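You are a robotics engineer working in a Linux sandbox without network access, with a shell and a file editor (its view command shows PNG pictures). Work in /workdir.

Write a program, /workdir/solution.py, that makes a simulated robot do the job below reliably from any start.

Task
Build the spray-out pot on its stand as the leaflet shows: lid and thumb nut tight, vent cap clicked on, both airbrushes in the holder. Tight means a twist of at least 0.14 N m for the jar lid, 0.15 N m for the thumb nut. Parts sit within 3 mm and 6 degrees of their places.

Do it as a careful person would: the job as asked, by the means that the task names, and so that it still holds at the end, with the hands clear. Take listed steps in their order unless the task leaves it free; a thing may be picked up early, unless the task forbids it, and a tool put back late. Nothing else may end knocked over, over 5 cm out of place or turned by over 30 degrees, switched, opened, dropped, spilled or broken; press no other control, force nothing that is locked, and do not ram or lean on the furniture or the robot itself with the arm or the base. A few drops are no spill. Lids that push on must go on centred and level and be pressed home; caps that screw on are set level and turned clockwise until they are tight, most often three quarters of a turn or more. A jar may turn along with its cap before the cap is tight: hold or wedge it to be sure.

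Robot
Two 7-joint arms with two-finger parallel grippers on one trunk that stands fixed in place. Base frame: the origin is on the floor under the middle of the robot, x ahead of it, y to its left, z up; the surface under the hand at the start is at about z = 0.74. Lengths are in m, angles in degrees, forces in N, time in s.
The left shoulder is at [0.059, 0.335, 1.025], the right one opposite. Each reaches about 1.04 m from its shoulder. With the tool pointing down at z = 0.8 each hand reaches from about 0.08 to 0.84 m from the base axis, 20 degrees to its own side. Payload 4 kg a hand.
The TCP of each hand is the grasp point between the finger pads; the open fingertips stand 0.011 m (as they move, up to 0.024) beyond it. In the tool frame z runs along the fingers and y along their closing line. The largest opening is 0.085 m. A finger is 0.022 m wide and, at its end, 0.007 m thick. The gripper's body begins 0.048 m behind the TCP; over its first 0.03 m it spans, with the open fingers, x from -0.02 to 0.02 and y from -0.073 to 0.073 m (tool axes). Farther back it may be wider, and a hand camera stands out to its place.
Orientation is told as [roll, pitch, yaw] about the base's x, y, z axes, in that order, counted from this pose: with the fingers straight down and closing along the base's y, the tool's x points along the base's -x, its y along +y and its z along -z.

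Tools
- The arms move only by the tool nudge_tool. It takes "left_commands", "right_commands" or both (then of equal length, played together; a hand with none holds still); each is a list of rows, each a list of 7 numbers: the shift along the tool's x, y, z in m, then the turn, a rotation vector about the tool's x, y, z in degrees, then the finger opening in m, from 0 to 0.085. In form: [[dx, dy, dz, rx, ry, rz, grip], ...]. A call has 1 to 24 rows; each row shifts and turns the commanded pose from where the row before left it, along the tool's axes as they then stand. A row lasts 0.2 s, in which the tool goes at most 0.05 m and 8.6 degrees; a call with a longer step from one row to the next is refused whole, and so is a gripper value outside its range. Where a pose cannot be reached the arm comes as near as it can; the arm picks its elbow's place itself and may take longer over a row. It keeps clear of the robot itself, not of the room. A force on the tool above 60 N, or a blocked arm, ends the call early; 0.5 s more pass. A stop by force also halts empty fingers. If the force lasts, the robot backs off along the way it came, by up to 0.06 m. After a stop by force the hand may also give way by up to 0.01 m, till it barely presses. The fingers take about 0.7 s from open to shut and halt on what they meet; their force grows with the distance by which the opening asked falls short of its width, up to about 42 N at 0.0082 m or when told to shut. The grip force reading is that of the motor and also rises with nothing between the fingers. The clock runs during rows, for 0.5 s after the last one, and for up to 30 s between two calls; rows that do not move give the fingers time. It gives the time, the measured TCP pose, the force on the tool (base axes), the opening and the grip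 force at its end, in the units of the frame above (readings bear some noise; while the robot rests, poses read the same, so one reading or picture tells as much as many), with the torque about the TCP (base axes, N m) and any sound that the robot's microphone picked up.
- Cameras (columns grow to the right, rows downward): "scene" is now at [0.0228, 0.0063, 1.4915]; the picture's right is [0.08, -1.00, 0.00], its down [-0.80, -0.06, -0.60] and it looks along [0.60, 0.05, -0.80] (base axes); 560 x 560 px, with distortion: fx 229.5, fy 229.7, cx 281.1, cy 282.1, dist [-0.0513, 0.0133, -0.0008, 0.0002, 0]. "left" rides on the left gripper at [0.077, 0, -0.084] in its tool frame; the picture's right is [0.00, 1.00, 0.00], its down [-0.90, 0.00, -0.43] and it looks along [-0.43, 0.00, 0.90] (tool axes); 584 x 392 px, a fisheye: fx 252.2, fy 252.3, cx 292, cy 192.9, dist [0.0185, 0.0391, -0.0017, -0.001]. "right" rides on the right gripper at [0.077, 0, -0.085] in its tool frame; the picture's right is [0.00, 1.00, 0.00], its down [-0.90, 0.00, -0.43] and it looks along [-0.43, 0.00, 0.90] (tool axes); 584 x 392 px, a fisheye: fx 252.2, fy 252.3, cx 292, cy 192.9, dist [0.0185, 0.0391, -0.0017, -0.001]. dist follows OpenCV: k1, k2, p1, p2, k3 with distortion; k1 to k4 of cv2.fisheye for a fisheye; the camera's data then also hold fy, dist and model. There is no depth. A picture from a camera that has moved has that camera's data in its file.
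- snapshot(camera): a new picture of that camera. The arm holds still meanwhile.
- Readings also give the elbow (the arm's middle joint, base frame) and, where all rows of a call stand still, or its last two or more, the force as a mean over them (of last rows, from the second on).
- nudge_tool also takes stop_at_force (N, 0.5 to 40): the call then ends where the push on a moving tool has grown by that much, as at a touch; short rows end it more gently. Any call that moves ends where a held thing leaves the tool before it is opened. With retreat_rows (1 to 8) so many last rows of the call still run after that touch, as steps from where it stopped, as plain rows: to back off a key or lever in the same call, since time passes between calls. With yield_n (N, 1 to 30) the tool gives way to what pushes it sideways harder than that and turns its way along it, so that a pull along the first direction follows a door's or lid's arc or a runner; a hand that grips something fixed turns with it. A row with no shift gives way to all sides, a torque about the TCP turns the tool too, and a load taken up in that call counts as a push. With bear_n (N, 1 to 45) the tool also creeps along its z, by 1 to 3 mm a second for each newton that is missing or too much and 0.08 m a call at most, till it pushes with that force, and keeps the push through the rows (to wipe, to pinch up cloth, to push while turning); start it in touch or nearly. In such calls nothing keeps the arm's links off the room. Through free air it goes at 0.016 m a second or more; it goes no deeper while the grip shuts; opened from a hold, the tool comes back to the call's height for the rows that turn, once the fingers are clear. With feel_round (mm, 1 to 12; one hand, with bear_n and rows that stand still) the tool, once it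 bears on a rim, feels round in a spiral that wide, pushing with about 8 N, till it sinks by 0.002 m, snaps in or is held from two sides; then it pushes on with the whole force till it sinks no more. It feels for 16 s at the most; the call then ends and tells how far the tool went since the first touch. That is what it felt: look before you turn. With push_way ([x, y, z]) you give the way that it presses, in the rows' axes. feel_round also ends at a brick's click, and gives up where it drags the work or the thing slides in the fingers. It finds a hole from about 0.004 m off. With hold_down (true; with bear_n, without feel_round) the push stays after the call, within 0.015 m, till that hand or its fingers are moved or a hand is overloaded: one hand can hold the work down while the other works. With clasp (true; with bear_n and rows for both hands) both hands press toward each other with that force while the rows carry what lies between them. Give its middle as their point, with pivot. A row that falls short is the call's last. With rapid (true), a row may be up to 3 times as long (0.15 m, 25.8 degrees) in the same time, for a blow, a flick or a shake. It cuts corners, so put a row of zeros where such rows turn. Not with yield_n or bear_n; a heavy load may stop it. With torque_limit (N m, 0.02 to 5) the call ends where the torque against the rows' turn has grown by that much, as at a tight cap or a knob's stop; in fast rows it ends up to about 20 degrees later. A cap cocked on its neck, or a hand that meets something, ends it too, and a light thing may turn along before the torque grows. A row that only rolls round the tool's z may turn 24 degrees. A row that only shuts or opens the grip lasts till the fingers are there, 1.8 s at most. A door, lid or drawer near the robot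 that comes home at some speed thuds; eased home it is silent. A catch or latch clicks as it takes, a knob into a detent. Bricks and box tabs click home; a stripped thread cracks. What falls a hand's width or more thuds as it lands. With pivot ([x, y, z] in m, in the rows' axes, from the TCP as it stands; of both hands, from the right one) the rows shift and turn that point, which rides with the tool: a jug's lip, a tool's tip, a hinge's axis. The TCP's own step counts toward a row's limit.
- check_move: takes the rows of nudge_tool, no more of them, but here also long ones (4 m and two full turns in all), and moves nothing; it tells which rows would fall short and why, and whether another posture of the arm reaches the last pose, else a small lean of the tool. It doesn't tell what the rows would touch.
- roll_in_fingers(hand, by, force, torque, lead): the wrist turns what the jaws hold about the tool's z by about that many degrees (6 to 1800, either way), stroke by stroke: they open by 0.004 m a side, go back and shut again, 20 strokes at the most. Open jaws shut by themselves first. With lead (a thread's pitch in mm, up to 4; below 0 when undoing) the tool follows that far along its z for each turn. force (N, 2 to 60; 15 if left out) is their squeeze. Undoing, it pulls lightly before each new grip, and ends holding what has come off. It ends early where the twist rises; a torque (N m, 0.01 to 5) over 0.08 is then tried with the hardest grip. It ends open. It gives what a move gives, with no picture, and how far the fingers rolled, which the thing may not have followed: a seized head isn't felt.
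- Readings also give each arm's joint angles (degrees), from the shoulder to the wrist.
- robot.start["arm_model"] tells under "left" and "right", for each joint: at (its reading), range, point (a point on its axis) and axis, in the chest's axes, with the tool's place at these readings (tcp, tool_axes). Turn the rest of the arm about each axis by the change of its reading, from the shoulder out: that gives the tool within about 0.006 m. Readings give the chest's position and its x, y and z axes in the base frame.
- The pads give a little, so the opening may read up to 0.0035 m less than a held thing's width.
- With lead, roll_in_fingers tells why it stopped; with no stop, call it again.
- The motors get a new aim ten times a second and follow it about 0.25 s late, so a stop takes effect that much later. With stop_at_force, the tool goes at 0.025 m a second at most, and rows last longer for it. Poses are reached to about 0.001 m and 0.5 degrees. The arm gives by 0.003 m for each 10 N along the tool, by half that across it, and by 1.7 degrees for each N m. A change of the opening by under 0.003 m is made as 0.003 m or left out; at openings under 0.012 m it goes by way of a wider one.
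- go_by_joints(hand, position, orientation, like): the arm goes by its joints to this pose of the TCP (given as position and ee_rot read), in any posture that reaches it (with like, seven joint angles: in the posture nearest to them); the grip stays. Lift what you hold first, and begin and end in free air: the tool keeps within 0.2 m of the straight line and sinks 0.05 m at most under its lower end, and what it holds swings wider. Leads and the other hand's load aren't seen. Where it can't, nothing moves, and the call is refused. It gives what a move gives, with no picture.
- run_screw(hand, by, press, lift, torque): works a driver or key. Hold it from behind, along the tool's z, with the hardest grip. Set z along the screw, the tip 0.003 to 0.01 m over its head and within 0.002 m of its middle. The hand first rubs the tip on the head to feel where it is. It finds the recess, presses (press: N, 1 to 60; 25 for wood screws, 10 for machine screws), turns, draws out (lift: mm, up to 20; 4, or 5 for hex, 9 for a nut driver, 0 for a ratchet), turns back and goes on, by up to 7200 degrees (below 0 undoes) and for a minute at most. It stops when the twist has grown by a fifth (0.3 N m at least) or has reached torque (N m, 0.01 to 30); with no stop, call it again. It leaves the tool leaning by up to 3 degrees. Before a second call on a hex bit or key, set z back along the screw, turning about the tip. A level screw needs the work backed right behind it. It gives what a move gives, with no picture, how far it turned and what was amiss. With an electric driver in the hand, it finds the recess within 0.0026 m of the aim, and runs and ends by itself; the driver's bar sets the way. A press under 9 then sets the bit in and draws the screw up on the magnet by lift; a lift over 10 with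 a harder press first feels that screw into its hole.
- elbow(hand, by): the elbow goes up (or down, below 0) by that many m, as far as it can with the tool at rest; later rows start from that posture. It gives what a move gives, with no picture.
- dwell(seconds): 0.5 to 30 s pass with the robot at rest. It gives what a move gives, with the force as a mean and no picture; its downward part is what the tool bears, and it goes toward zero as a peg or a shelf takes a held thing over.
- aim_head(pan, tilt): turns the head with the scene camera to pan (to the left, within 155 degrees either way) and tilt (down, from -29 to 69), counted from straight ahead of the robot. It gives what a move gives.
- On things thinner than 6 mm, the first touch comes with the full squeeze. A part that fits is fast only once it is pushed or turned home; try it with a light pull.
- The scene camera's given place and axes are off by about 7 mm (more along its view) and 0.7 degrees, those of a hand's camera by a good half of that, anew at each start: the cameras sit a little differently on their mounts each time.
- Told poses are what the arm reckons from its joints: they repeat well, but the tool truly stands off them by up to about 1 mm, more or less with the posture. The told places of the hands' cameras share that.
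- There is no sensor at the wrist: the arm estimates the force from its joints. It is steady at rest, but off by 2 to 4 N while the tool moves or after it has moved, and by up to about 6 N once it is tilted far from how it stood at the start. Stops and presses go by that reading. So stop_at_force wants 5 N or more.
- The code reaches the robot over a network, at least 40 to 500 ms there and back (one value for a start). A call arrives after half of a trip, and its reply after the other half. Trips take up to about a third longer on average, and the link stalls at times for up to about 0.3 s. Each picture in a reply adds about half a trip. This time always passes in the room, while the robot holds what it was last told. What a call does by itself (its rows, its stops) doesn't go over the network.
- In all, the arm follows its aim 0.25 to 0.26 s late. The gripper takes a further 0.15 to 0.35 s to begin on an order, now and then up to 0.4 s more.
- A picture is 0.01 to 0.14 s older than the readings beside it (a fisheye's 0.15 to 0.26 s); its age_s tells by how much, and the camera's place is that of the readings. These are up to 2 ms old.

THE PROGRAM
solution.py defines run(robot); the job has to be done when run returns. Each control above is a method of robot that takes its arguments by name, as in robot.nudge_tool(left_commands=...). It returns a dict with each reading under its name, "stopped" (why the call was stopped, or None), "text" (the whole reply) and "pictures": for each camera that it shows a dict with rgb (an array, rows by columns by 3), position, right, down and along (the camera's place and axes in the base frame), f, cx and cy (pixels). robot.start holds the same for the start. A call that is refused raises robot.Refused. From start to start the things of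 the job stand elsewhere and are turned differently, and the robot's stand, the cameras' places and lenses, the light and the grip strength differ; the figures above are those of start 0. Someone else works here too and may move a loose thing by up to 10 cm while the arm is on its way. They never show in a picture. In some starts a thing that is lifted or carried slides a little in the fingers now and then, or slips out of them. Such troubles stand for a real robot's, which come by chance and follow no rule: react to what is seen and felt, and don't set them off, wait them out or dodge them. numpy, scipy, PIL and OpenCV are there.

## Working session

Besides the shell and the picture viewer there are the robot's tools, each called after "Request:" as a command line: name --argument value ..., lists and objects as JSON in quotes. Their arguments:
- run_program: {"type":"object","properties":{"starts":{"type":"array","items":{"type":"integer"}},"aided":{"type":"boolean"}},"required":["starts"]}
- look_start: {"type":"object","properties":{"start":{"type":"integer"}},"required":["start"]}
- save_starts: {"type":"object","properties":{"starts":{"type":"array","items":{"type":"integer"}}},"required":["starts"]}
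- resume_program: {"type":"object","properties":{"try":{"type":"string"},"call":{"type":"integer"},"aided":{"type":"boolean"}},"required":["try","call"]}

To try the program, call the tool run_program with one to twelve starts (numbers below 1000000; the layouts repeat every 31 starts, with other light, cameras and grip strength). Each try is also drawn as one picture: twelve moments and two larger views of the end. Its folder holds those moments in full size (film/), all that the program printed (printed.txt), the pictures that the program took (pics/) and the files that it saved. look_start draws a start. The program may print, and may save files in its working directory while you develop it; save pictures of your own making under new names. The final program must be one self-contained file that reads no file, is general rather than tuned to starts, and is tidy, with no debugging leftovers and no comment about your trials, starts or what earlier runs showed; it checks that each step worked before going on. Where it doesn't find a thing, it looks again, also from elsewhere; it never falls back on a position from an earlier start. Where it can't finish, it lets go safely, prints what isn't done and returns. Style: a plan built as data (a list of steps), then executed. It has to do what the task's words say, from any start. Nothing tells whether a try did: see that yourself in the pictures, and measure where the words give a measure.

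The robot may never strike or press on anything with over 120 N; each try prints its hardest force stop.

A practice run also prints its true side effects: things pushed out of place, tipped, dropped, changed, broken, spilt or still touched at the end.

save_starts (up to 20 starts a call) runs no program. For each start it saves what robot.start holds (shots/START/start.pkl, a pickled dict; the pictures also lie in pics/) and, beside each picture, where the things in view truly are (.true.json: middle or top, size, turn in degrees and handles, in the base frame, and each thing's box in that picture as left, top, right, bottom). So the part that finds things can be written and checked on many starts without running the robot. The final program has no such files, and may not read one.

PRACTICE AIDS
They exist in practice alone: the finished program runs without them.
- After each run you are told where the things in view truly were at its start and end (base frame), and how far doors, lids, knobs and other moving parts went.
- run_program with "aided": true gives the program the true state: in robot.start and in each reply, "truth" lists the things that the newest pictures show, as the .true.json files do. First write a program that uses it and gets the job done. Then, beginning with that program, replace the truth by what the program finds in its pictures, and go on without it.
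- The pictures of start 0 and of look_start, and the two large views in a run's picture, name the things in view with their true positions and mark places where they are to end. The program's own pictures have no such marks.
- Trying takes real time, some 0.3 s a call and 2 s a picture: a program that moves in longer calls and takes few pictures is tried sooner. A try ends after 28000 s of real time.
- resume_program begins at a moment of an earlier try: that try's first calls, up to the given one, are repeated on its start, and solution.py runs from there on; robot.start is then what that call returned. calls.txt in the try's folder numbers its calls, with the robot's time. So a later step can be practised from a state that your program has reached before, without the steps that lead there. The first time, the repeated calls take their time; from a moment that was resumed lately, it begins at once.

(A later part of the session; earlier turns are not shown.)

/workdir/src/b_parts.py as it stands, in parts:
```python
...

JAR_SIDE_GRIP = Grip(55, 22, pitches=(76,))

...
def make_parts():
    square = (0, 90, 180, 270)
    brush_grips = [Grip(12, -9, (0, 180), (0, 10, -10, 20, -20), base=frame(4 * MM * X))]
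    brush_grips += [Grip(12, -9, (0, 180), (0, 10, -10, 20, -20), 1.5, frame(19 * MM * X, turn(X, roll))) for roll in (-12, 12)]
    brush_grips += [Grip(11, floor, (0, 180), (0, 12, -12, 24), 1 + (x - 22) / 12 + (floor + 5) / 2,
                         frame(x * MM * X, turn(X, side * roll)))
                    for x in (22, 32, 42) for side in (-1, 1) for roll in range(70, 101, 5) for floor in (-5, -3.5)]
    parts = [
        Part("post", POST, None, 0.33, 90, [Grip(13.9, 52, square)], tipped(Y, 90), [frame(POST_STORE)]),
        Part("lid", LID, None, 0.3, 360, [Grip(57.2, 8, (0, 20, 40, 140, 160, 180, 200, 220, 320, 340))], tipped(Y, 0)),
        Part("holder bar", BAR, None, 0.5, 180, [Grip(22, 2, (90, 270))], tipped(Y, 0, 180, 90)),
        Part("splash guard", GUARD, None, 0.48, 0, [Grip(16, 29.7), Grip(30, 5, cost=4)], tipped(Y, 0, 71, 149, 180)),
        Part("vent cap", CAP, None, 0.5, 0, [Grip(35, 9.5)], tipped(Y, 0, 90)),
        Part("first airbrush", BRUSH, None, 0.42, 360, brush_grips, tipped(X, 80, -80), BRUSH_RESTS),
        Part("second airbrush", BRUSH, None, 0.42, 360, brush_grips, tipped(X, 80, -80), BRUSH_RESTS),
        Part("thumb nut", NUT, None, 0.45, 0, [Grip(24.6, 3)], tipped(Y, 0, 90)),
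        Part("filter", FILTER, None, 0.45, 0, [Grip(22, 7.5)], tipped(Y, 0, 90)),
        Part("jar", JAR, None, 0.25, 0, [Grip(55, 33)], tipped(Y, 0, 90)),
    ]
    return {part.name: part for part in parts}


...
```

```bash
cd /workdir && cat src/e_arm.py src/f_work.py
```

```text
# ---------------------------------------------------------------- the arms

UPPER_ARM, FOREARM, WRIST = 0.4208, 0.3143, 0.3095
ROWS_PER_CALL = 24
HOME_JOINTS = [-25, 20, -30, 100, 10, 65, 120]


class Trouble(Exception):
    """Something did not go as it should."""


def between(start, goal, share):
    """The pose that lies this share of the straight way from start to goal."""
    rot = Rotation.from_rotvec(share * rotvec(goal[:3, :3] @ start[:3, :3].T), degrees=True).as_matrix()
    return frame(start[:3, 3] + share * (goal[:3, 3] - start[:3, 3]), rot @ start[:3, :3])


def backed(tool, distance):
    return shifted(tool, -distance * tool[:3, 2])


def clearance(movers, obstacles):
    """The least distance of some things from others; beyond 3 cm it is not told."""
    least = 0.03
    for mover in movers:
        points = mover.skin
        for obstacle in obstacles:
            skin = obstacle.skin
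            near = np.all((points > skin.min(0) - 0.03) & (points < skin.max(0) + 0.03), axis=1)
            if near.any():
                close = np.all((skin > points[near].min(0) - 0.03) & (skin < points[near].max(0) + 0.03), axis=1)
                least = min([least, obstacle.distance(points[near]).min(), *mover.distance(skin[close])])
    return least


class Arm:
    """One arm. Its aim is where the tool is believed to be under the pose last commanded."""

    def __init__(self, robot, name):
        self.robot, self.name, self.side = robot, name, 1 if name == "left" else -1
        chest = frame(robot.start["chest position"], np.array(robot.start["chest axes"]).T)
        self.shoulder = apply(chest, (0.059, 0.335 * self.side, 0))
        self.home = frame((0.36, 0.42 * self.side, 1.03), turn(Z, 70 * self.side) @ DOWN)
        self.mount, self.gain = np.eye(4), np.ones(3)
        self.load = self.hold = None
        self.note(robot.start)
        self.aim, self.asked = self.pose, min(self.opening, FULL_OPENING)

    def note(self, reply):
        """Take in the readings of a reply. Tells why the call was stopped, if it was."""
        attitude = Rotation.from_euler("xyz", reply[self.name + "_ee_rot"], degrees=True).as_matrix() @ DOWN
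        self.pose = frame(reply[self.name + "_position"], attitude)
        self.force, self.torque = (np.array(reply[self.name + key]) for key in ("_wrist_force", "_torque"))
        self.opening, self.text = reply[self.name + "_opening"], reply["text"]
        return reply["stopped"]

    def believe(self, aim):
        self.aim = aim
        if self.load:
            self.load.pose = aim @ self.hold

    def body(self, pose=None, opening=None):
        """The hand, and what it holds, as they stand or would stand at a pose."""
        pose = self.aim if pose is None else pose
        hand = Thing("hand", hand_shape(round((self.opening if opening is None else opening) / MM)), pose)
        return [hand, self.load.at(pose @ self.hold)] if self.load else [hand]

    def posture(self, pose):
        """With the elbow up: the wrist's distance from the shoulder, its bend (below 0 if it is bent
        backwards) and its roll from its stop."""
        wrist = apply(pose, -WRIST * Z) - self.shoulder
        reach, out = norm(wrist), unit(wrist)
        along = (UPPER_ARM ** 2 - FOREARM ** 2 + reach ** 2) / (2 * reach)
        forearm = wrist - along * out - math.sqrt(max(UPPER_ARM ** 2 - along ** 2, 0)) * unit(Z - out * out[2])
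        backwards = angle(np.cross(forearm, pose[:3, 2]), np.cross(Z, out)) > 125
        return reach, angle(forearm, pose[:3, 2]) * (-1) ** backwards, heading(-forearm @ pose[:3, :3]) % 360

    def strain(self, pose):
        """How awkward a pose is for the arm; infinite where it cannot be reached."""
        reach, bend, roll = self.posture(pose)
        if not (0.3 < reach < 0.719 and 18 < bend < 110 and 4 < roll < 356):
            return math.inf
        return sum(max(excess, 0) for excess in (
            (reach - 0.69) / 0.03, (bend - 95) / 15, (38 - bend) / 10, (abs(roll - 180) - 125) / 50))

    def drawn_in(self, pose):
        """The pose, moved towards the shoulder if it is beyond reach."""
        inward = unit((self.shoulder - apply(pose, -WRIST * Z)) * (1, 1, 0))
        return shifted(pose, 1.1 * max(self.posture(pose)[0] - 0.72, 0) * inward)

    def way(self, start, goal, step=0.045, degrees=8.4):
        """Poses on the straight way to a goal, with the wrist rolling so that it keeps off its stop."""
        leaned = frame(goal[:3, 3], swing(start[:3, 2], goal[:3, 2]) @ start[:3, :3])
        distance, lean = gap(start, leaned)
        rolls = [self.posture(between(start, leaned, share))[2] for share in np.linspace(0, 1, 7)]
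        roll = np.unwrap(rolls, period=360)[-1] - self.posture(goal)[2]
        if gap(start, goal)[1] < 5:
            roll = wrap(roll)
        count = max(1, math.ceil(distance / step), math.ceil(math.hypot(lean, roll) / degrees))
        return [between(start, leaned, k / count) @ frame(rot=turn(Z, roll * k / count)) for k in range(1, count + 1)]

    def play(self, poses, **options):
        """Go through poses, one a row. Tells why the move was stopped, if it was."""
        for first in range(0, len(poses), ROWS_PER_CALL):
            chunk = poses[first:first + ROWS_PER_CALL]
            steps = [inverse(a) @ b for a, b in zip([self.aim] + chunk, chunk)]
            rows = [np.r_[step[:3, 3], rotvec(step[:3, :3]), self.asked].round(6).tolist() for step in steps]
            stopped = self.note(self.robot.nudge_tool(**{self.name + "_commands": rows}, **options))
            short = "out of reach" in self.text or gap(self.pose, chunk[-1])[0] > 0.012
            self.believe(self.pose if stopped or short or "bear_n" in options else between(chunk[-1], self.pose, 0.2))
            if stopped or (short and "bear_n" not in options):
                return stopped or "it fell short"
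        return None

    def go(self, *goals, step=0.045):
        """Move through free air."""
        stops = [self.aim, *goals]
        stopped = self.play([pose for a, b in zip(stops, goals) for pose in self.way(a, b, step)])
        if stopped:
            raise Trouble(f"the {self.name} arm was stopped: {stopped}")

    def touch(self, goal, force, step=0.005):
        """Move slowly towards a goal. Tells whether the tool met something on the way."""
        return self.play(self.way(self.aim, goal, step), stop_at_force=force) is not None

    def press(self, force, seconds, **options):
        """Bear straight down."""
        down = (-Z @ self.aim[:3, :3]).round(4).tolist()
        self.play([self.aim] * round(seconds / 0.2), bear_n=force, push_way=down, **options)

    def jaws(self, opening):
        self.asked = float(np.clip(opening, 0, FULL_OPENING))
        self.play([self.aim])

    def rest(self, seconds=0.5):
        self.note(self.robot.dwell(seconds=seconds))

    def unfold(self):
        """Go home by the joints, into the posture that all other moves start from."""
        attitude = Rotation.from_matrix(self.home[:3, :3] @ DOWN).as_euler("xyz", degrees=True)
        stopped = self.note(self.robot.go_by_joints(hand=self.name, position=self.home[:3, 3].tolist(),
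                                                    orientation=attitude.tolist(), like=HOME_JOINTS))
        self.believe(self.pose)
        if stopped:
            raise Trouble(f"the {self.name} arm was stopped: {stopped}")


# ---------------------------------------------------------------- grasps and viewpoints

@dataclass
class Grasp:
    """Where the tool is in the frame of the part that it holds."""
    tool: np.ndarray
    width: float
    cost: float


def grasps(grips):
    for grip in grips:
        tip = fingertip(grip.width * MM)
        for azimuth, pitch in itertools.product(grip.azimuths, grip.pitches):
            side, rot = 1 if pitch >= 0 else -1, turn(Y, pitch) @ DOWN
            lowest_corner = np.array([side * (11 - 20 * min(abs(pitch), 90) / 90), 0, grip.floor]) * MM
            tool = frame(lowest_corner - rot @ (-side * 11 * MM, 0, tip), rot)
            yield Grasp(grip.base @ frame(rot=turn(Z, azimuth)) @ tool, grip.width * MM, grip.cost + abs(pitch) / 12)


@functools.lru_cache(maxsize=None)
def viewpoints():
    """Tool poses, as upright as may be, from which the camera has the origin well in view."""
    poses = []
    for distance, elevation, azimuth, yaw in itertools.product((0.17, 0.21, 0.26), (25, 40, 55, 75),
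                                                               range(0, 360, 30), range(0, 360, 45)):
        eye, rot = turn(Z, azimuth) @ turn(Y, -elevation) @ X * distance, turn(Z, yaw) @ DOWN
        gaze = rot @ turn(Y, -15) @ Z
        rot = turn(np.cross(eye, gaze), max(angle(gaze, -eye) - 14, 0)) @ rot
        if rot[2, 2] < -0.6:
            poses.append(frame(eye - rot @ CAMERA[:3, 3], rot))
    return poses


# ---------------------------------------------------------------- moving, looking, picking up

SURVEY = [((0.08, 0.05), 0, -15, 0.22), ((0.15, 0.22), 20, 0, 0.25), ((-0.03, 0.26), 60, 22, 0.27),
          ((-0.06, 0.07), 115, 15, 0.25), ((-0.02, 0.14), 180, 5, 0.25)]
TRAVEL_MARGIN = 0.015


@dataclass
class Move:
    """How a part gets from where it is to a target."""
    cost: float
    arm: Arm
    grasp: Grasp
    opening: float
    target: np.ndarray


def alike(pose, period):
    """The poses that differ from this one by turns of period degrees about its z; for 0, a dozen."""
    return [pose @ frame(rot=turn(Z, yaw)) for yaw in range(0, 360, period or 30)]


def standoff(part, grasp):
    """How far the hand has to back away for its fingers to be well clear of the part."""
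    return FULL_REACH - apply(inverse(grasp), part.shape.corners)[:, 2].min() + 0.018


FULL_REACH = fingertip(0.012)


class Worker:
    """The robot at the bench."""

    def __init__(self, robot):
        self.robot, self.bench = robot, Bench()
        self.arms = [Arm(robot, name) for name in HANDS]

    def other(self, arm):
        return self.arms[arm is self.arms[0]]

    def room(self, arm, pose, opening=None, without=()):
        """Clearance of a hand and its load from all else but the ground."""
        return clearance(arm.body(pose, opening), self.bench.obstacles(arm.load, *without) + self.other(arm).body())

    def travel(self, arm, goal):
        """Take the hand to a pose by the lowest way that is clear."""
        def room(pose):
            reach, bend, _ = arm.posture(pose)
            return min(self.room(arm, pose), self.bench.height(arm.body(pose))) if reach < 0.727 and bend > 8 else 0

        ends, best = (arm.aim, goal), (0.3, None)
        far = norm((goal - arm.aim)[:2, 3]) > 0.04 or gap(*ends)[1] > 25
        for level in (0, 0.045, 0.07, 0.095, 0.12, 0.145, 0.17, 0.2, 0.24)[far:]:
            lifts = [level + TABLE_HEIGHT - min(thing.skin[:, 2].min() for thing in arm.body(end)) for end in ends]
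            up, over = (arm.drawn_in(shifted(end, Z * lift)) if lift > 0.004 else end for end, lift in zip(ends, lifts))
            legs = [(arm.aim, up, room(arm.aim)), (up, over, 1 if far else min(map(room, ends))), (over, goal, room(goal))]
            share = min(room(pose) / np.clip(0.85 * need, MM, TRAVEL_MARGIN)
                        for a, b, need in legs if a is not b for pose in arm.way(a, b, 0.02, 12))
            if share > best[0]:
                best = share, [b for a, b, _ in legs if a is not b]
            if share >= 1:
                break
        if best[1] is None:
            raise Trouble(f"the {arm.name} hand has no clear way")
        arm.go(*best[1], step=0.035 if arm.load else 0.047)

    def park(self, arm):
        if gap(arm.aim, arm.home)[0] > 0.01:
            self.travel(arm, arm.home)

    def look(self, arm, register=True):
        arm.rest()
        picture = self.robot.snapshot(camera=arm.name)["pictures"][arm.name]
        view = View(picture, arm, arm.opening, self.other(arm).body()[:1])
        if register:
            self.bench.balance(view)
            self.bench.register([view])
            arm.believe(view.tool)
        return view

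    def look_at(self, thing, arms, earlier=(), elevation=45, distance=0.17):
        """Take a picture of a thing with one of these arms, from another side than the earlier views."""
        options, centre = [], thing.centre
        for arm, pose in itertools.product(arms, viewpoints()):
            eye, pose = apply(pose, CAMERA[:3, 3]), shifted(pose, centre)
            apart = arm.side * (apply(pose, -WRIST * Z) - apply(self.other(arm).aim, -WRIST * Z))[1]
            cost = arm.strain(pose) if apart > 0.2 else math.inf
            if cost < math.inf:
                cost += abs(90 - angle(eye, Z) - elevation) / 20 + abs(norm(eye) - distance) / 0.06
                cost += angle(pose[:3, 2], -Z) / 40 + norm((pose - arm.aim)[:3, 3]) / 0.3
                cost += abs(arm.posture(pose)[2] - arm.posture(arm.aim)[2]) / 150
                cost += sum(max(65 - angle(eye, view.pose[:3, 3] - centre), 0) / 15 for view in earlier)
                options.append((cost, arm, pose))
        best, points = (math.inf, None, None), thing.skin[::3]
        for cost, arm, pose in sorted(options, key=lambda option: option[0]):
            if cost >= best[0]:
                break
            eye, hand = apply(pose, CAMERA[:3, 3]), self.other(arm).body()[:1]
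            cost += 6 * (1 - in_sight(points, eye, self.bench.things(thing) + hand).mean())
            if (cost < best[0] and self.room(arm, pose) > 0.025 and self.bench.height(arm.body(pose)) > 0.045):
                best = cost, arm, pose
        if best[1] is None:
            raise Trouble(f"there is no view of the {thing.name}")
        self.travel(*best[1:])
        return self.look(best[1])

    def tour(self, register):
        """Pictures of the whole board from many sides, with each hand."""
        views = []
        for arm in self.arms:
            self.park(self.other(arm))
            for (x, y), yaw, pitch, distance in SURVEY:
                target = apply(self.bench.board.pose, (x, y * arm.side, 0))
                for lean in range(0, 60, 2):
                    rot = turn(np.cross(target - arm.shoulder, Z), lean) @ turn(Z, yaw * arm.side) @ turn(Y, pitch) @ DOWN
                    pose = frame(target - rot @ apply(CAMERA, distance * Z), rot)
                    while pose[2, 3] < TABLE_HEIGHT + 0.145 or self.room(arm, pose) < 0.02:
                        pose = shifted(pose, 0.005 * Z)
                    if arm.posture(pose)[0] < 0.715:
                        break
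                if arm.strain(pose) < math.inf:
                    self.travel(arm, pose)
                    views.append(self.look(arm, register))
        return views

    def survey(self):
        """Find the board, calibrate the hands' cameras on it and find the parts."""
        bench, views = self.bench, []
        for arm in self.arms:
            arm.unfold()
        for x, y in ((0.5, 0.2), (0.4, 0.4), (0.6, 0.15)):
            for arm in self.arms:
                arm.go(frame((x, y * arm.side, TABLE_HEIGHT + 0.28), turn(Z, 20 * arm.side) @ DOWN))
                views.append(self.look(arm, register=False))
            if bench.find_board(views):
                break
        else:
            raise Trouble("the board with the stand is not to be seen")
        for view in views:
            bench.balance(view)
        bench.find_leaflet(views)
        bench.parts["post"].pose = bench.board.pose @ frame(POST_STORE)
        views += self.tour(register=False)
        if not bench.calibrate(views):
            raise Trouble("the pictures of the stand do not agree")
        bench.find_leaflet(views)
        for part in bench.parts.values():
            bench.find(part, views)

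    def search(self, part):
        """Find a part again: near where it last was, else anywhere on the bench."""
        bench, part.support = self.bench, None
        if part.pose is not None:
            place = Thing(part.name, part.shape, bench.lowered(part.shape, part.pose[:3, :3], part.centre))
            part.pose, views = None, []
            for _ in range(3):
                views.append(self.look_at(place, self.arms, views, elevation=60, distance=0.26))
            bench.find(part, views)
        if part.pose is None:
            views = self.tour(register=True)
            for loose in bench.parts.values():
                if loose.support is None and (loose.pose is None or not bench.shows(loose, views)):
                    bench.find(loose, views)
        if part.pose is None:
            raise Trouble(f"the {part.name} is not to be seen")

    def choose(self, part, targets, lean=180):
        """The best way to take a part to one of the targets, the hand leaning there by no more than lean."""
        options, bench = [], self.bench
        for arm, grasp in itertools.product(self.arms, list(grasps(part.grips))):
            take = part.pose @ grasp.tool
            if take[2, 2] < -0.3:
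                cost = grasp.cost + max(arm.strain(take), arm.strain(backed(take, 0.05))) + angle(take[:3, 2], -Z) / 40
                options.append((cost + max(-arm.side * (take[1, 3] + targets[0][1, 3]), -0.1) / 0.2, arm, grasp))
        best, obstacles = Move(math.inf, None, None, 0, None), bench.obstacles(part)

        def crowding(arm, poses, opening):
            hands = [arm.body(pose, opening)[0] for pose in poses]
            room = clearance(hands, obstacles) if bench.height(hands[:1]) > 0.4 * MM else 0
            return 4 * float(ramp(room, 0.012, 0)) ** 2 if room > 1.2 * MM else math.inf

        for cost, arm, grasp in sorted(options, key=lambda option: option[0]):
            if cost >= best.cost:
                break
            strains = [max(arm.strain(t @ grasp.tool), arm.strain(shifted(t, 0.04 * Z) @ grasp.tool))
                       if angle((t @ grasp.tool)[:3, 2], -Z) <= lean else math.inf for t in targets]
            if cost + min(strains) >= best.cost:
                continue
            take = part.pose @ grasp.tool
            if clearance(arm.body(take, grasp.width + 0.003)[:1], [part]) < -0.3 * MM:
                continue
            approach = [backed(take, back) for back in (0, 0.025, 0.05)]
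            extra, opening = min((crowding(arm, approach, grasp.width + spare) + (0.022 - spare) / 0.012,
                                  grasp.width + spare) for spare in (0.022, 0.012))
            roll = arm.posture(take)[2]
            costs = [cost + extra + strain + abs(arm.posture(t @ grasp.tool)[2] - roll) / 200 + abs(roll - arm.posture(arm.aim)[2]) / 300
                     for strain, t in zip(strains, targets)]
            for k in np.argsort(costs):
                if costs[k] >= best.cost:
                    break
                give = targets[k] @ grasp.tool
                total = costs[k] + 0.5 * crowding(arm, [give, backed(give, 0.03)], grasp.width + 0.012)
                if total < best.cost:
                    best = Move(total, arm, grasp, opening, targets[k])
        return best if best.arm else None

    def pick(self, part, move):
        """Look at the part from just over it, close on it and lift it."""
        arm, bench, grasp = move.arm, self.bench, move.grasp
        self.park(self.other(arm))
        arm.jaws(move.opening)
        self.travel(arm, backed(part.pose @ grasp.tool, standoff(part, grasp.tool)))
        view, before = self.look(arm), part.pose
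        bench.follow({part: leeway((4, 4, 0.2), (0.3, 0.3, 4))}, [view])
        if not bench.shows(part, [view]):
            part.pose = before
            raise Trouble(f"the {part.name} is no longer where it was")
        take = part.pose @ grasp.tool
        arm.go(backed(take, standoff(part, grasp.tool) - 0.012))
        if arm.touch(take, 9) and gap(arm.aim, take)[0] > 0.003:
            raise Trouble(f"the fingers met something on their way to the {part.name}")
        arm.jaws(0)
        if abs(arm.opening - grasp.width) > 0.004:
            raise Trouble(f"the fingers did not close on the {part.name}")
        arm.load, arm.hold, part.support = part, inverse(grasp.tool), None
        lift = 0.02
        while lift < 0.06 and clearance(arm.body(shifted(arm.aim, lift * Z))[1:], bench.obstacles(part)) < 0.006:
            lift += 0.008
        arm.go(shifted(arm.aim, lift * Z), step=0.008)
```

```bash
cd /workdir && cat src/g_job.py dev/rec.py dev/mk.sh dev/rs.py dev/x1.py dev/x2.py
```

```text
# ---------------------------------------------------------------- fitting the parts

@dataclass
class Seat:
    """Where a part belongs: at a place (mm) in the frame of its support, entered from depth mm above."""
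    part: str
    support: str
    place: tuple
    depth: float
    threaded: bool = False


class Fitter(Worker):

    def support(self, seat):
        return self.bench.parts.get(seat.support, self.bench.stand)

    def target(self, seat):
        return frame(apply(self.support(seat).pose, np.array(seat.place) * MM),
                     turn(Z, heading(self.support(seat).pose[:3, 0])))

    def free_places(self, part):
        bench = self.bench
        reach = part.shape.radius
        places = apply(bench.board.pose, grid(BOARD_LOW + 0.03, BOARD_HIGH - 0.03, 0.02).reshape(-1, 3))
        skin = np.vstack([thing.skin for thing in bench.obstacles(part)])
        room = np.linalg.norm((places[:, None] - skin)[..., :2], axis=2).min(1) - reach
        room[bench.stand.distance(places + 0.005 * Z) < 0] = 0
        strain = [min(arm.strain(frame(p + 0.06 * Z, turn(Z, 180) @ DOWN)) for arm in self.arms) for p in places]
        cost = 6 * ramp(room, 0.06, 0) + strain + np.linalg.norm(places - part.centre, axis=1) / 0.2
        return places[np.argsort(cost)[:3]]

    def set_aside(self, part):
        """Stand a part on a free place of the board, from where it can be taken better."""
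        targets = [t for place in self.free_places(part) for t in alike(self.bench.lowered(part.shape, np.eye(3), place), 0)]
        move = self.choose(part, targets)
        if move is None:
            targets = [self.bench.settled(part.shape, turn(Z, yaw) @ part.pose[:3, :3], place)
                       for place in self.free_places(part)[:1] for yaw in (180 - heading(part.pose[:3, 2]) + k for k in (-60, 0, 60))]
            move = self.choose(part, targets)
        if move is None:
            raise Trouble(f"the {part.name} cannot be taken where it lies")
        self.pick(part, move)
        arm = move.arm
        give = move.target @ inverse(arm.hold)
        self.travel(arm, shifted(give, 0.02 * Z))
        arm.touch(shifted(give, -0.004 * Z), 6, 0.002)
        self.release(arm)
        views = [self.look(arm)]
        views.append(self.look_at(part, [arm], views))
        self.bench.find(part, views)

    def release(self, arm):
        part, arm.load = arm.load, None
        arm.jaws(arm.opening + 0.012)
        arm.go(backed(arm.aim, standoff(part, inverse(arm.hold))), step=0.012)

    def sight(self, arm, seat):
        """Measure how the part sits in the hand and where its seat is, with both cameras."""
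        bench, part, support = self.bench, arm.load, self.support(seat)
        views = [self.look(arm)]
        views.append(self.look_at(part, [self.other(arm)], views, elevation=30))
        if support is not bench.stand:
            bench.follow({support: leeway((1, 1, 0.3), (0.5, 0.5, 2))}, views, FINE)
        bench.follow({part: leeway((3, 0.5, 3), (1, 6, 1), arm.aim[:3, :3])}, views)
        if not bench.shows(part, views):
            raise Trouble(f"the {part.name} does not sit in the hand as it should")
        arm.hold = inverse(arm.aim) @ part.pose

    def insert(self, arm, seat, yaw):
        part = arm.load

        def tool(height):
            target = self.target(seat) @ frame(rot=turn(Z, yaw))
            return shifted(target, height * MM * Z) @ inverse(arm.hold)

        def proud():
            return (part.pose - self.target(seat))[2, 3] / MM

        self.travel(arm, tool(seat.depth + 22))
        arm.go(tool(seat.depth + 10))
        self.sight(arm, seat)
        arm.go(tool(seat.depth + 3))
        arm.touch(tool(-5), 6, 0.002)
        if proud() > 2:
            arm.press(10, 1, feel_round=3)
        if proud() > 4:
            raise Trouble(f"the {part.name} does not go home")

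    def check(self, arm, seat):
        bench, part = self.bench, self.bench.parts[seat.part]
        views = [self.look(arm), self.look(self.other(arm))]
        bench.follow({part: leeway(3, (4, 4, 6))}, views)
        if not bench.shows(part, views) or gap(part.pose, self.target(seat))[0] > 0.006:
            raise Trouble(f"the {part.name} is not seen in its place")
        part.support = self.support(seat)
        if part.period in (90, 180):
            part.pose = min(alike(part.pose, part.period), key=lambda pose: gap(pose, self.target(seat))[1])

    def put(self, seat):
        part = self.bench.parts[seat.part]
        for _ in range(4):
            if part.pose is None:
                self.search(part)
            target = self.target(seat)
            move = self.choose(part, alike(target, 0 if seat.threaded else part.period), 1 if seat.threaded else 100)
            final = move is not None
            if not final and part.shape is BRUSH:
                move = self.choose(part, alike(target, 0))
            if move is None:
                self.set_aside(part)
                continue
            self.pick(part, move)
            self.insert(move.arm, seat, heading((inverse(target) @ move.target)[:3, 0]))
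            self.release(move.arm)
            self.check(move.arm, seat)
            if final:
                return
        raise Trouble(f"the {part.name} cannot be brought to its place")

    def steady_jar(self):
        """Take hold of the jar from the side, under its lid. Gives the arm and the pose to withdraw to."""
        jar, options = self.bench.parts["jar"], []
        for arm, grasp in itertools.product(self.arms, list(grasps([JAR_SIDE_GRIP]))):
            take = jar.pose @ grasp.tool
            poses = [take, backed(take, 0.025), backed(take, 0.05)]
            cost = max(map(arm.strain, poses)) + angle(take[:3, 2], -arm.side * Y) / 40
            if cost < math.inf:
                room = clearance([arm.body(pose, FULL_OPENING)[0] for pose in poses], self.bench.obstacles(jar))
                options.append((cost + 10 * float(ramp(room, 0.008, 0)), room, arm, grasp))
        _, room, arm, grasp = min(options, key=lambda option: option[0], default=(0, 0, None, None))
        if room < 0.002:
            raise Trouble("the jar cannot be held from any side")
        self.park(self.other(arm))
        arm.jaws(0.08)
        take = jar.pose @ grasp.tool
        self.travel(arm, backed(take, 0.05))
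        self.look(arm)
        take = jar.pose @ grasp.tool
        if arm.touch(take, 9):
            raise Trouble("the fingers met something on their way to the jar")
        arm.jaws(0)
        return arm, backed(take, 0.05)

    def stroke(self, arm, part):
        """The tool pose in which to take hold of a threaded part, and how far it can turn clockwise from there."""
        grip, upright = part.grips[0], frame(part.pose[:3, 3], turn(Z, heading(part.pose[:3, 0])))
        around = Grip(grip.width, grip.floor, range(0, 360, 10), (0,))
        stations = sorted(zip(around.azimuths, (upright @ grasp.tool for grasp in grasps([around]))),
                          key=lambda station: arm.posture(station[1])[2])
        best, run = (0, None), -10
        for azimuth, pose in stations:
            free = abs(arm.posture(pose)[2] - 180) < 160 and self.room(arm, pose, (grip.width + 16) * MM, [part]) > 0.0015
            run = run + 10 if free else -10
            if run > best[0] and (azimuth in grip.azimuths or not part.period):
                best = run, pose
        return best


# ======================= DEV WRAPPER =======================
import pickle, time as _time, traceback, base64, zlib
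np.set_printoptions(precision=4,suppress=True,linewidth=200)
TN={'post':'square post','lid':'jar lid','filter':'vent filter','first airbrush':'red-handled airbrush','second airbrush':'red-handled airbrush','stand':'pot stand'}
STD=('time','left_','right_','chest','head pan')
LOG=[]
def log(*a): LOG.append(' '.join(str(x) for x in a))
class Rec:
    def __init__(s,robot,n0=0): s.r=robot; s.start=robot.start; s.Refused=robot.Refused; s.calls=[('start',{},s.pack(robot.start))]; s.truth=[]; s.n=n0; s.t=0
    def pack(s,r):
        r=dict(r)
        if r.get('pictures'): r['pictures']={c:{**p,'rgb':cv2.imencode('.png',np.asarray(p['rgb']),[cv2.IMWRITE_PNG_COMPRESSION,1])[1].tobytes()} for c,p in r['pictures'].items()}
        return r
    def __getattr__(s,name):
        def call(**kw):
            s.n+=1
            try: r=getattr(s.r,name)(**kw)
            except s.Refused as e:
                s.calls.append((name,kw,str(e))); log(f'  #{s.n}',name,'REFUSED',e); raise
            s.calls.append((name,kw,s.pack(r)))
            if name=='snapshot': s.truth=r.get('truth',[]); log(f'  #{s.n} snap',kw['camera']); return r
            s.t=r.get('time',s.t)
            extra=' | '.join(l for l in r['text'].split('\n') if not l.startswith(STD) and 'joints allow' not in l).replace("; the commanded pose now lies on the row's line, as far along as the tool got",'').replace('the force on the tool changed by as much as was asked','TOUCH').replace('; the commanded pose is now the measured one','')
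            h=kw.get('hand') or ('left' if 'left_commands' in kw else 'right' if 'right_commands' in kw else None)
            if h and 'time' in r:
                rows=kw.get(h+'_commands',[]); o={k:v for k,v in kw.items() if 'commands' not in k and k not in('hand','push_way','like','position','orientation')}
                log(f"  #{s.n} t{r['time']} {name[:5]} {h[0]} n{len(rows)}",o or '',r[h+'_position'],r[h+'_ee_rot'],'F',r[h+'_wrist_force'],'T',r[h+'_torque'],'op',r[h+'_opening'],r[h+'_grip_force'],extra)
            elif extra.strip(): log(f'  #{s.n}',name,extra)
            return r
        return call
def truth_of(rec,th):
    c=[t for t in rec.truth if t['name']==TN.get(th.name,th.name)]
    if not c or th.pose is None: return ''
    t=min(c,key=lambda t:norm(t['centre']-th.centre)); return f"err {np.round((th.centre-t['centre'])*1000,1)} true tilt {t['tilt']} yaw {t['yaw']}"
def describe(th): return 'none' if th.pose is None else f"{np.round(th.pose[:3,3]*1000,1)} tilt {angle(th.pose[:3,2],Z):.1f} yaw {heading(th.pose[:3,0]):.1f}"
def after(cls,name,fn):
    old=getattr(cls,name)
    def new(self,*a,**k):
        t=_time.process_time(); r=old(self,*a,**k); fn(self,r,_time.process_time()-t,*a,**k); return r
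    setattr(cls,name,new)
REC=None
def instrument():
    after(Bench,'find',lambda b,r,t,p,v,*a,**k: log('FIND',p.name,describe(p),[round(x,2) for x in sorted(x[0] for x in b.trials)[::-1][:3]],truth_of(REC,p),f'{t:.1f}s'))
    after(Bench,'shows',lambda b,r,t,p,v: log('SHOWS',p.name,r,[round(agreement(p,[x],b.things(p)),2) for x in v[:3]],describe(p),truth_of(REC,p)))
    after(Worker,'choose',lambda w,m,t,p,*a,**k: log('CHOOSE',p.name,m and f"{m.arm.name} cost {m.cost:.1f} open {m.opening:.3f} take-tilt {angle((p.pose@m.grasp.tool)[:3,2],-Z):.0f} give-tilt {angle((m.target@m.grasp.tool)[:3,2],-Z):.0f} tool {np.round(m.grasp.tool[:3,3]*1000,1)} postures {np.round(m.arm.posture(p.pose@m.grasp.tool),3)} {np.round(m.arm.posture(m.target@m.grasp.tool),3)}",f'{t:.1f}s'))
    old=Fitter.sight
    def sight(w,arm,*a,**k):
        h=arm.hold; c=arm.load.shape.centre; r=old(w,arm,*a,**k)
        log('HOLD change',np.round((apply(arm.hold,c)-apply(h,c))*1000,1),np.round(rotvec(arm.hold[:3,:3]@h[:3,:3].T),1),'support',describe(w.support(a[0])) if a else '','stand',describe(w.bench.stand)); return r
    Fitter.sight=sight
def state(w):
    b=w.bench; al=[b.board,b.stand,b.leaflet,b.clutter,*b.parts.values()]
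    return dict(poses={t.name:t.pose for t in al},sup={p.name:p.support and p.support.name for p in b.parts.values()},arms=[dict(mount=a.mount,gain=a.gain,aim=a.aim,asked=a.asked,hold=a.hold,load=a.load and a.load.name) for a in w.arms])
def restore(w,s):
    b=w.bench; al={t.name:t for t in [b.board,b.stand,b.leaflet,b.clutter,*b.parts.values()]}
    for n,p in s['poses'].items(): al[n].pose=p
    for n,p in s['sup'].items(): al[n].support=al.get(p)
    for a,d in zip(w.arms,s['arms']): a.__dict__.update(d); a.load=al.get(d['load'])
CASES=[]
def record_cases():
    old=View.__init__
    def init(v,*a,**k): old(v,*a,**k); v.n=len(REC.calls)-1
    View.__init__=init
    def case(kind):
        def f(b,r,t,p,views,*a,**k):
            CASES.append(dict(kind=kind,where=[f.name for f in traceback.extract_stack()][-4:-2],part=p.name,ok=r,truth=REC.truth,n=REC.n,poses={t.name:t.pose for t in b.things()},
              views=[dict(n=v.n,arm=v.arm.name,mount=v.arm.mount,slip=v.slip,gain=v.gain,opening=v.opening,others=[(o.pose,round(abs(o.shape.pieces[0].corners[:,1]).min()*2000)) for o in v.others]) for v in views]))
        return f
    after(Bench,'shows',case('shows')); after(Bench,'find',case('find'))
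RESUME=None; CK={}
def experiment(body):
    def run(robot):
        global REC
        REC=Rec(robot,RESUME[1] if RESUME else 0); instrument(); record_cases(); w=Fitter(REC)
        if RESUME: restore(w,RESUME[2])
        try: body(w); CK['end']=(REC.n,state(w))
        except Exception: log(traceback.format_exc()); print(traceback.format_exc()[-600:])
        finally:
            open('log.txt','w').write('\n'.join(LOG)+'\n')
            for n,o in (('calls',REC.calls),('cases',CASES),('ck',CK)): pickle.dump(o,open(n+'.pkl','wb'))
    return run
def mark(w,n): CK[n]=(REC.n,state(w)); log('=====',n,REC.n,'t',REC.t)
def true(w,arm,*names):
    for t in REC.snapshot(camera=arm.name)['truth']:
        if t['name'] in names: log('   TRUE',t['name'],t['centre'],t['yaw'],t['tilt'])
#!/bin/bash
cd /workdir; cat src/*.py dev/rec.py dev/$1 > solution.py; python3 -c "import solution"
# usage: rs.py run checkpoint script  -> solution.py with embedded state
import sys,pickle,base64,zlib,glob
n,st=pickle.load(open(f'/workdir/runs/{sys.argv[1]}/ck.pkl','rb'))[sys.argv[2]]
src=''.join(open(f).read() for f in sorted(glob.glob('/workdir/src/*.py')))+open('/workdir/dev/rec.py').read()
src+=f"\nRESUME=({sys.argv[2]!r},{n},pickle.loads(zlib.decompress(base64.b64decode({base64.b64encode(zlib.compress(pickle.dumps(st)))!r}))))\n"+open('/workdir/dev/'+sys.argv[3]).read()
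open('/workdir/solution.py','w').write(src); compile(src,'s','exec'); print('call',n)
def run(robot):
    global REC
    REC=Rec(robot); instrument(); record_cases(); w=Fitter(REC); CK={}
    steps=[('survey',w.survey)]+[(s.part,lambda s=s:w.put(s)) for s in (Seat('jar','stand',(0,62,12),15),Seat('splash guard','jar',(0,0,42),27),Seat('lid','jar',(0,0,62.5),18,True),
        Seat('post','stand',(0,-58,12),26),Seat('holder bar','post',(0,0,85),22.5),Seat('thumb nut','post',(0,0,101),7,True))]
    try:
        for n,f in steps:
            CK[n]=(REC.n,state(w)); log('=====',n,REC.n)
            try: f()
            except Trouble as e:
                log('TROUBLE',e); print(n,'TROUBLE',e); break
        CK['end']=(REC.n,state(w))
    except Exception: log(traceback.format_exc()); print(traceback.format_exc()[-600:])
    finally:
        open('log.txt','w').write('\n'.join(LOG)); pickle.dump(REC.calls,open('calls.pkl','wb')); pickle.dump(CASES,open('cases.pkl','wb')); pickle.dump(CK,open('ck.pkl','wb'))
@experiment
def run(w):
    lid=w.bench.parts['lid']
    holder,out=w.steady_jar(); arm=w.other(holder); mark(w,'held')
    for k in range(3):
        deg,pose=w.stroke(arm,lid); log('STROKE',deg)
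        arm.jaws(.073)
        if k==0:
            w.travel(arm,backed(pose,.04)); v=w.look(arm); w.bench.follow({lid:leeway((2,2,.3),(.3,.3,3))},[v]); w.bench.shows(lid,[v]); deg,pose=w.stroke(arm,lid)
        arm.go(pose); arm.jaws(0); arm.load=lid; arm.hold=inverse(arm.aim)@lid.pose
        mark(w,f's{k}')
        step=100 if k==0 else 30
        for j in range(int(deg//step)):
            n=5; st=arm.play([arm.aim@frame(Z*.003*step/360*i/n,turn(Z,step*i/n)) for i in range(1,n+1)],torque_limit=.6)
            if st or abs(arm.torque[2])>.6: break
        true(w,holder,'jar','jar lid','pot stand')
        arm.load=None
        if st or abs(arm.torque[2])>.6: break
    mark(w,'tight')
    for j in range(6): arm.play([arm.aim@frame(rot=turn(Z,5*i)) for i in (1,2)])
    arm.jaws(.073); true(w,holder,'jar','jar lid','pot stand')
```

```bash
cd /workdir && sed -i 's/JAR_SIDE_GRIP = Grip(55, 22, pitches=(76,))/JAR_SIDE_GRIP = Grip(55, 20, pitches=(80,))/' src/b_parts.py && sed -i 's/Grip(57.2, 8, (0, 20/Grip(57.2, 11, (0, 20/' src/b_parts.py && python3 dev/rs.py 010_start7 post x2.py; ls runs
```

```text
call 112
003_start0
004_start0
005_start12
005_start5
006_start12
007_start14
008_start0
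008_start13
008_start15
008_start7
009_start7
010_start13
010_start3
010_start7
011_start7
```

Request:
resume_program --try "010_start7" --call 112 --aided true

```text
start 7: the program ran to its end; ended at 209 s after 8 calls; force stops 0; side effects: p jar is still touched; picture: runs/012_start7/film.png
truly, at the start (base frame, m): jar middle [0.763, 0.38, 0.778], turned 152.0 degrees; splash guard middle [0.489, 0.401, 0.765], turned -38.0 degrees; vent filter middle [0.462, 0.054, 0.752], turned 114.0 degrees; square post middle [0.708, -0.15, 0.8], turned -90.0 degrees; holder bar middle [0.717, -0.022, 0.754], turned 70.0 degrees; red-handled airbrush middle [0.452, -0.102, 0.751], turned 39.0 degrees; red-handled airbrush middle [0.542, -0.243, 0.75], turned 35.0 degrees; jar lid middle [0.583, 0.401, 0.763], turned 92.0 degrees; vent cap middle [0.691, 0.282, 0.756], turned 60.0 degrees; thumb nut middle [0.679, -0.11, 0.753], turned 113.0 degrees; pot stand middle [0.563, 0.1, 0.765], turned -90.0 degrees; pot board middle [0.608, 0.1, 0.751], turned -90.0 degrees; ink middle [0.488, -0.395, 0.777], turned -90.0 degrees; fixative middle [0.558, -0.43, 0.777], turned -90.0 degrees; pot leaflet middle [0.872, 0.049, 0.873], turned -89.0 degrees; thinner middle [0.493, -0.465, 0.777], turned -90.0 degrees
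truly, at the end (base frame, m): jar middle [0.564, 0.163, 0.792], turned 96.0 degrees; splash guard middle [0.565, 0.164, 0.82], turned -67.0 degrees; vent filter middle [0.462, 0.054, 0.752], turned 114.0 degrees; square post middle [0.708, -0.15, 0.8], turned -90.0 degrees; holder bar middle [0.717, -0.022, 0.754], turned 70.0 degrees; red-handled airbrush middle [0.452, -0.102, 0.751], turned 39.0 degrees; red-handled airbrush middle [0.543, -0.243, 0.75], turned 35.0 degrees; jar lid middle [0.567, 0.162, 0.838], turned 59.0 degrees; vent cap middle [0.691, 0.282, 0.756], turned 60.0 degrees; thumb nut middle [0.679, -0.11, 0.753], turned 113.0 degrees; pot stand middle [0.563, 0.1, 0.765], turned -90.0 degrees; pot board middle [0.608, 0.1, 0.751], turned -90.0 degrees; ink middle [0.488, -0.395, 0.777], turned -90.0 degrees; thinner middle [0.493, -0.465, 0.777], turned -90.0 degrees; folded white t-shirt middle [0.353, -0.61, 0.771], turned -89.0 degrees; fixative middle [0.558, -0.43, 0.777], turned -90.0 degrees
Traceback (most recent call last):
  File "solution.py", line 1473, in run
    try: body(w); CK['end']=(REC.n,state(w))
         ~~~~^^^
  File "solution.py", line 1493, in run
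    w.travel(arm,backed(pose,.04)); v=w.look(arm); w.bench.follow({lid:leeway((2,2,.3),(.3,.3,3))},[v]); w.bench.shows(lid,[v]); deg,pose=w.stroke(arm,lid)
    ~~~~~~~~^^^^^^^^^^^^^^^^^^^^^^
  File "solution.py", line 1071, in travel
    raise Trouble(f"the {arm.name} hand has no clear way")
<run_path>.Trouble: the right hand has no clear way
```

```bash
cd /workdir && cat runs/012_start7/log.txt | cut -c1-260; cat dev/t9.py; cat dev/h.py; cat dev/replay.py
```

```text
  #113 t197.6 nudge r n11  [0.3601, -0.419, 1.0309] [0.0, -0.2, -69.9] F [0.5, 0.9, 0.8] T [-0.24, 0.11, 0.07] op 0.0853 0.1 
  #114 t198.8 nudge l n1  [0.5654, 0.1595, 0.8987] [0.6, -2.5, 107.7] F [-1.1, 0.7, -0.9] T [-0.07, -0.13, 0.17] op 0.0799 0.0 
  #115 t202.1 nudge l n12  [0.5332, 0.2144, 0.8] [4.0, 80.3, 123.3] F [0.3, 0.9, 1.6] T [-0.15, 0.04, 0.09] op 0.0799 0.1 
  #117 snap left
  #118 t206.0 nudge l n10 {'stop_at_force': 9} [0.559, 0.1736, 0.7914] [3.8, 80.1, 123.1] F [-0.2, 2.6, 2.0] T [-0.08, 0.23, -0.11] op 0.0799 0.1 
  #119 t208.1 nudge l n1  [0.558, 0.1728, 0.7921] [3.7, 80.0, 122.9] F [-2.0, 0.3, 2.6] T [-0.15, 0.24, -0.19] op 0.0545 38.9 
===== held 119 t 208.1
STROKE 300
  #120 t209.4 nudge r n1  [0.3601, -0.4191, 1.0311] [0.1, -0.2, -69.9] F [0.0, -0.7, 1.2] T [-0.04, 0.06, -0.2] op 0.0732 0.0 
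Traceback (most recent call last):
  File "solution.py", line 1473, in run
    try: body(w); CK['end']=(REC.n,state(w))
         ~~~~^^^
  File "solution.py", line 1493, in run
    w.travel(arm,backed(pose,.04)); v=w.look(arm); w.bench.follow({lid:leeway((2,2,.3),(.3,.3,3))},[v]); w.bench.shows(lid,[v]); deg,pose=w.stroke(arm,lid)
    ~~~~~~~~^^^^^^^^^^^^^^^^^^^^^^
  File "solution.py", line 1071, in travel
    raise Trouble(f"the {arm.name} hand has no clear way")
<run_path>.Trouble: the right hand has no clear way

from h import *
for pitch,floor,back in ((76,22,0),(80,20,0),(82,20,0),(82,20,3),(84,22,3)):
    g=next(grasps([Grip(55,floor,(0,),(pitch,))])); H=Thing('h',hand_shape(55),backed(frame((0,0,.012))@g.tool,back*MM))
    print(pitch,floor,'lowest',[round(apply(H.pose,p.corners)[:,2].min()*1000) for p in H.shape.pieces[10:]])
    for fl,op in ((8,73),(12,70)):
        print('   ',fl,op,[round(1000*clearance([Thing('t',hand_shape(op),frame((0,0,.070))@q.tool)],[H])) for q in grasps([Grip(57,fl,range(0,190,10),(0,))])])
import os; os.environ['OMP_NUM_THREADS']='1'; os.environ['OPENBLAS_NUM_THREADS']='1'
import glob, time, sys, pickle
import cam as C
for _f in sorted(glob.glob('/workdir/src/*.py')): exec(compile(open(_f).read(),_f,'exec'))
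np.set_printoptions(precision=4,suppress=True,linewidth=170)
class FakeArm:
    def __init__(s,name): s.name=name; s.mount=np.eye(4); s.gain=np.ones(3)
def load(run):
    S=C.shots(run); arms={h:FakeArm(h) for h in HANDS}; T={}
    for c,r in S:
        for t in r.get('truth',[]): T[(t['name'],tuple(np.round(t['centre'],2)))]=t
    V=[View(r['pictures'][c],arms[c],r['state'][c+'_opening'] if 'state' in r else .085) for c,r in S]
    return S,V,arms,list(T.values())
def draw(view,things,others=(),scale=2,box=None,pads=False):
    im=cv2.resize(np.clip(view.image,0,255).astype(np.uint8),None,fx=scale,fy=scale,interpolation=cv2.INTER_CUBIC)
    trs=[Trace(t,view,[o for o in list(others)+list(things) if o is not t]) for t in things]
    if pads: trs.append(Trace(Thing('pads',pad_marks(view.opening),view.tool),view,None))
    for tr in trs:
        if not len(tr.points): continue
        _,px,_,ac=tr.place()
        for p,a,o in zip((px+.5)*scale-.5,ac,tr.outline):
            cv2.circle(im,(int(p[0]*16),int(p[1]*16)),10,(0,255,0) if o else (255,0,255),-1,cv2.LINE_AA,4)
    return im
def crop(view,thing,others=(),size=300,extra=(),margin=1.25):
    px=view.project(thing.corners); c=(px.min(0)+px.max(0))/2; w=max(np.ptp(px,axis=0).max()*margin,30); sc=size/w
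    M=np.array([[sc,0,size/2-c[0]*sc],[0,sc,size/2-c[1]*sc]])
    im=cv2.warpAffine(np.clip(view.image,0,255).astype(np.uint8),M,(size,size),flags=cv2.INTER_CUBIC)
    for t in [thing,*extra]:
        tr=Trace(t,view,[o for o in others if o is not t])
        if len(tr.points):
            _,px,_,ac=tr.place()
            for p,o in zip(px*sc+M[:,2],tr.outline): cv2.circle(im,(int(p[0]*16),int(p[1]*16)),12,(0,255,0) if o else (255,0,255),-1,cv2.LINE_AA,4)
    return im
from replay import unpack
TN={'post':'square post','lid':'jar lid','filter':'vent filter','first airbrush':'red-handled airbrush','second airbrush':'red-handled airbrush','stand':'pot stand'}
def cases(run,pred=lambda c:True):
    f=f'/workdir/runs/{run}/cases.pkl'
    if not os.path.exists(f): f=f'/tmp/rp/{run}/cases.pkl'
    calls=pickle.load(open(f'/workdir/runs/{run}/calls.pkl','rb')); memo={}
    for c in pickle.load(open(f,'rb')):
        if not pred(c): continue
        b=Bench()
        for t in [b.board,b.stand,b.leaflet,b.clutter,*b.parts.values()]: t.pose=c['poses'].get(t.name)
        V=[]
        for d in c['views']:
            if d['n'] not in memo:
                a=FakeArm(d['arm']); a.mount=d['mount']; v=View(unpack(calls[d['n']][2])['pictures'][d['arm']],a,d['opening'],[Thing('hand',hand_shape(k),p) for p,k in d['others']])
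                v.slip=d['slip']; v.gain=a.gain=d['gain']; v.image=(v.image*v.gain).astype(np.float32); v.n=d['n']; v.truth=calls[d['n']][2].get('truth',[]); memo[d['n']]=v
            V.append(memo[d['n']])
        yield c,b,b.parts[c['part']],V
import os; os.environ['OMP_NUM_THREADS']='1'; os.environ['OPENBLAS_NUM_THREADS']='1'
import sys,pickle,cv2,numpy as np
def unpack(r):
    r=dict(r)
    if r.get('pictures'): r['pictures']={c:{**p,'rgb':cv2.imdecode(np.frombuffer(p['rgb'],np.uint8),1)} for c,p in r['pictures'].items()}
    return r
class Replay:
    class Refused(Exception): pass
    def __init__(s,run): s.c=pickle.load(open(f'/workdir/runs/{run}/calls.pkl','rb')); s.i=0; s.start=unpack(s.c[0][2])
    def __getattr__(s,name):
        def call(**kw):
            s.i+=1
            if s.i>=len(s.c) or s.c[s.i][0]!=name: raise RuntimeError(f'replay diverged at {s.i}')
            if isinstance(s.c[s.i][2],str): raise s.Refused(s.c[s.i][2])
            return unpack(s.c[s.i][2])
        return call
if __name__=='__main__':
    sys.path.insert(0,'/workdir'); import solution
    d='/tmp/rp/'+sys.argv[1]; os.makedirs(d,exist_ok=True); os.chdir(d); solution.run(Replay(sys.argv[1]))
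```

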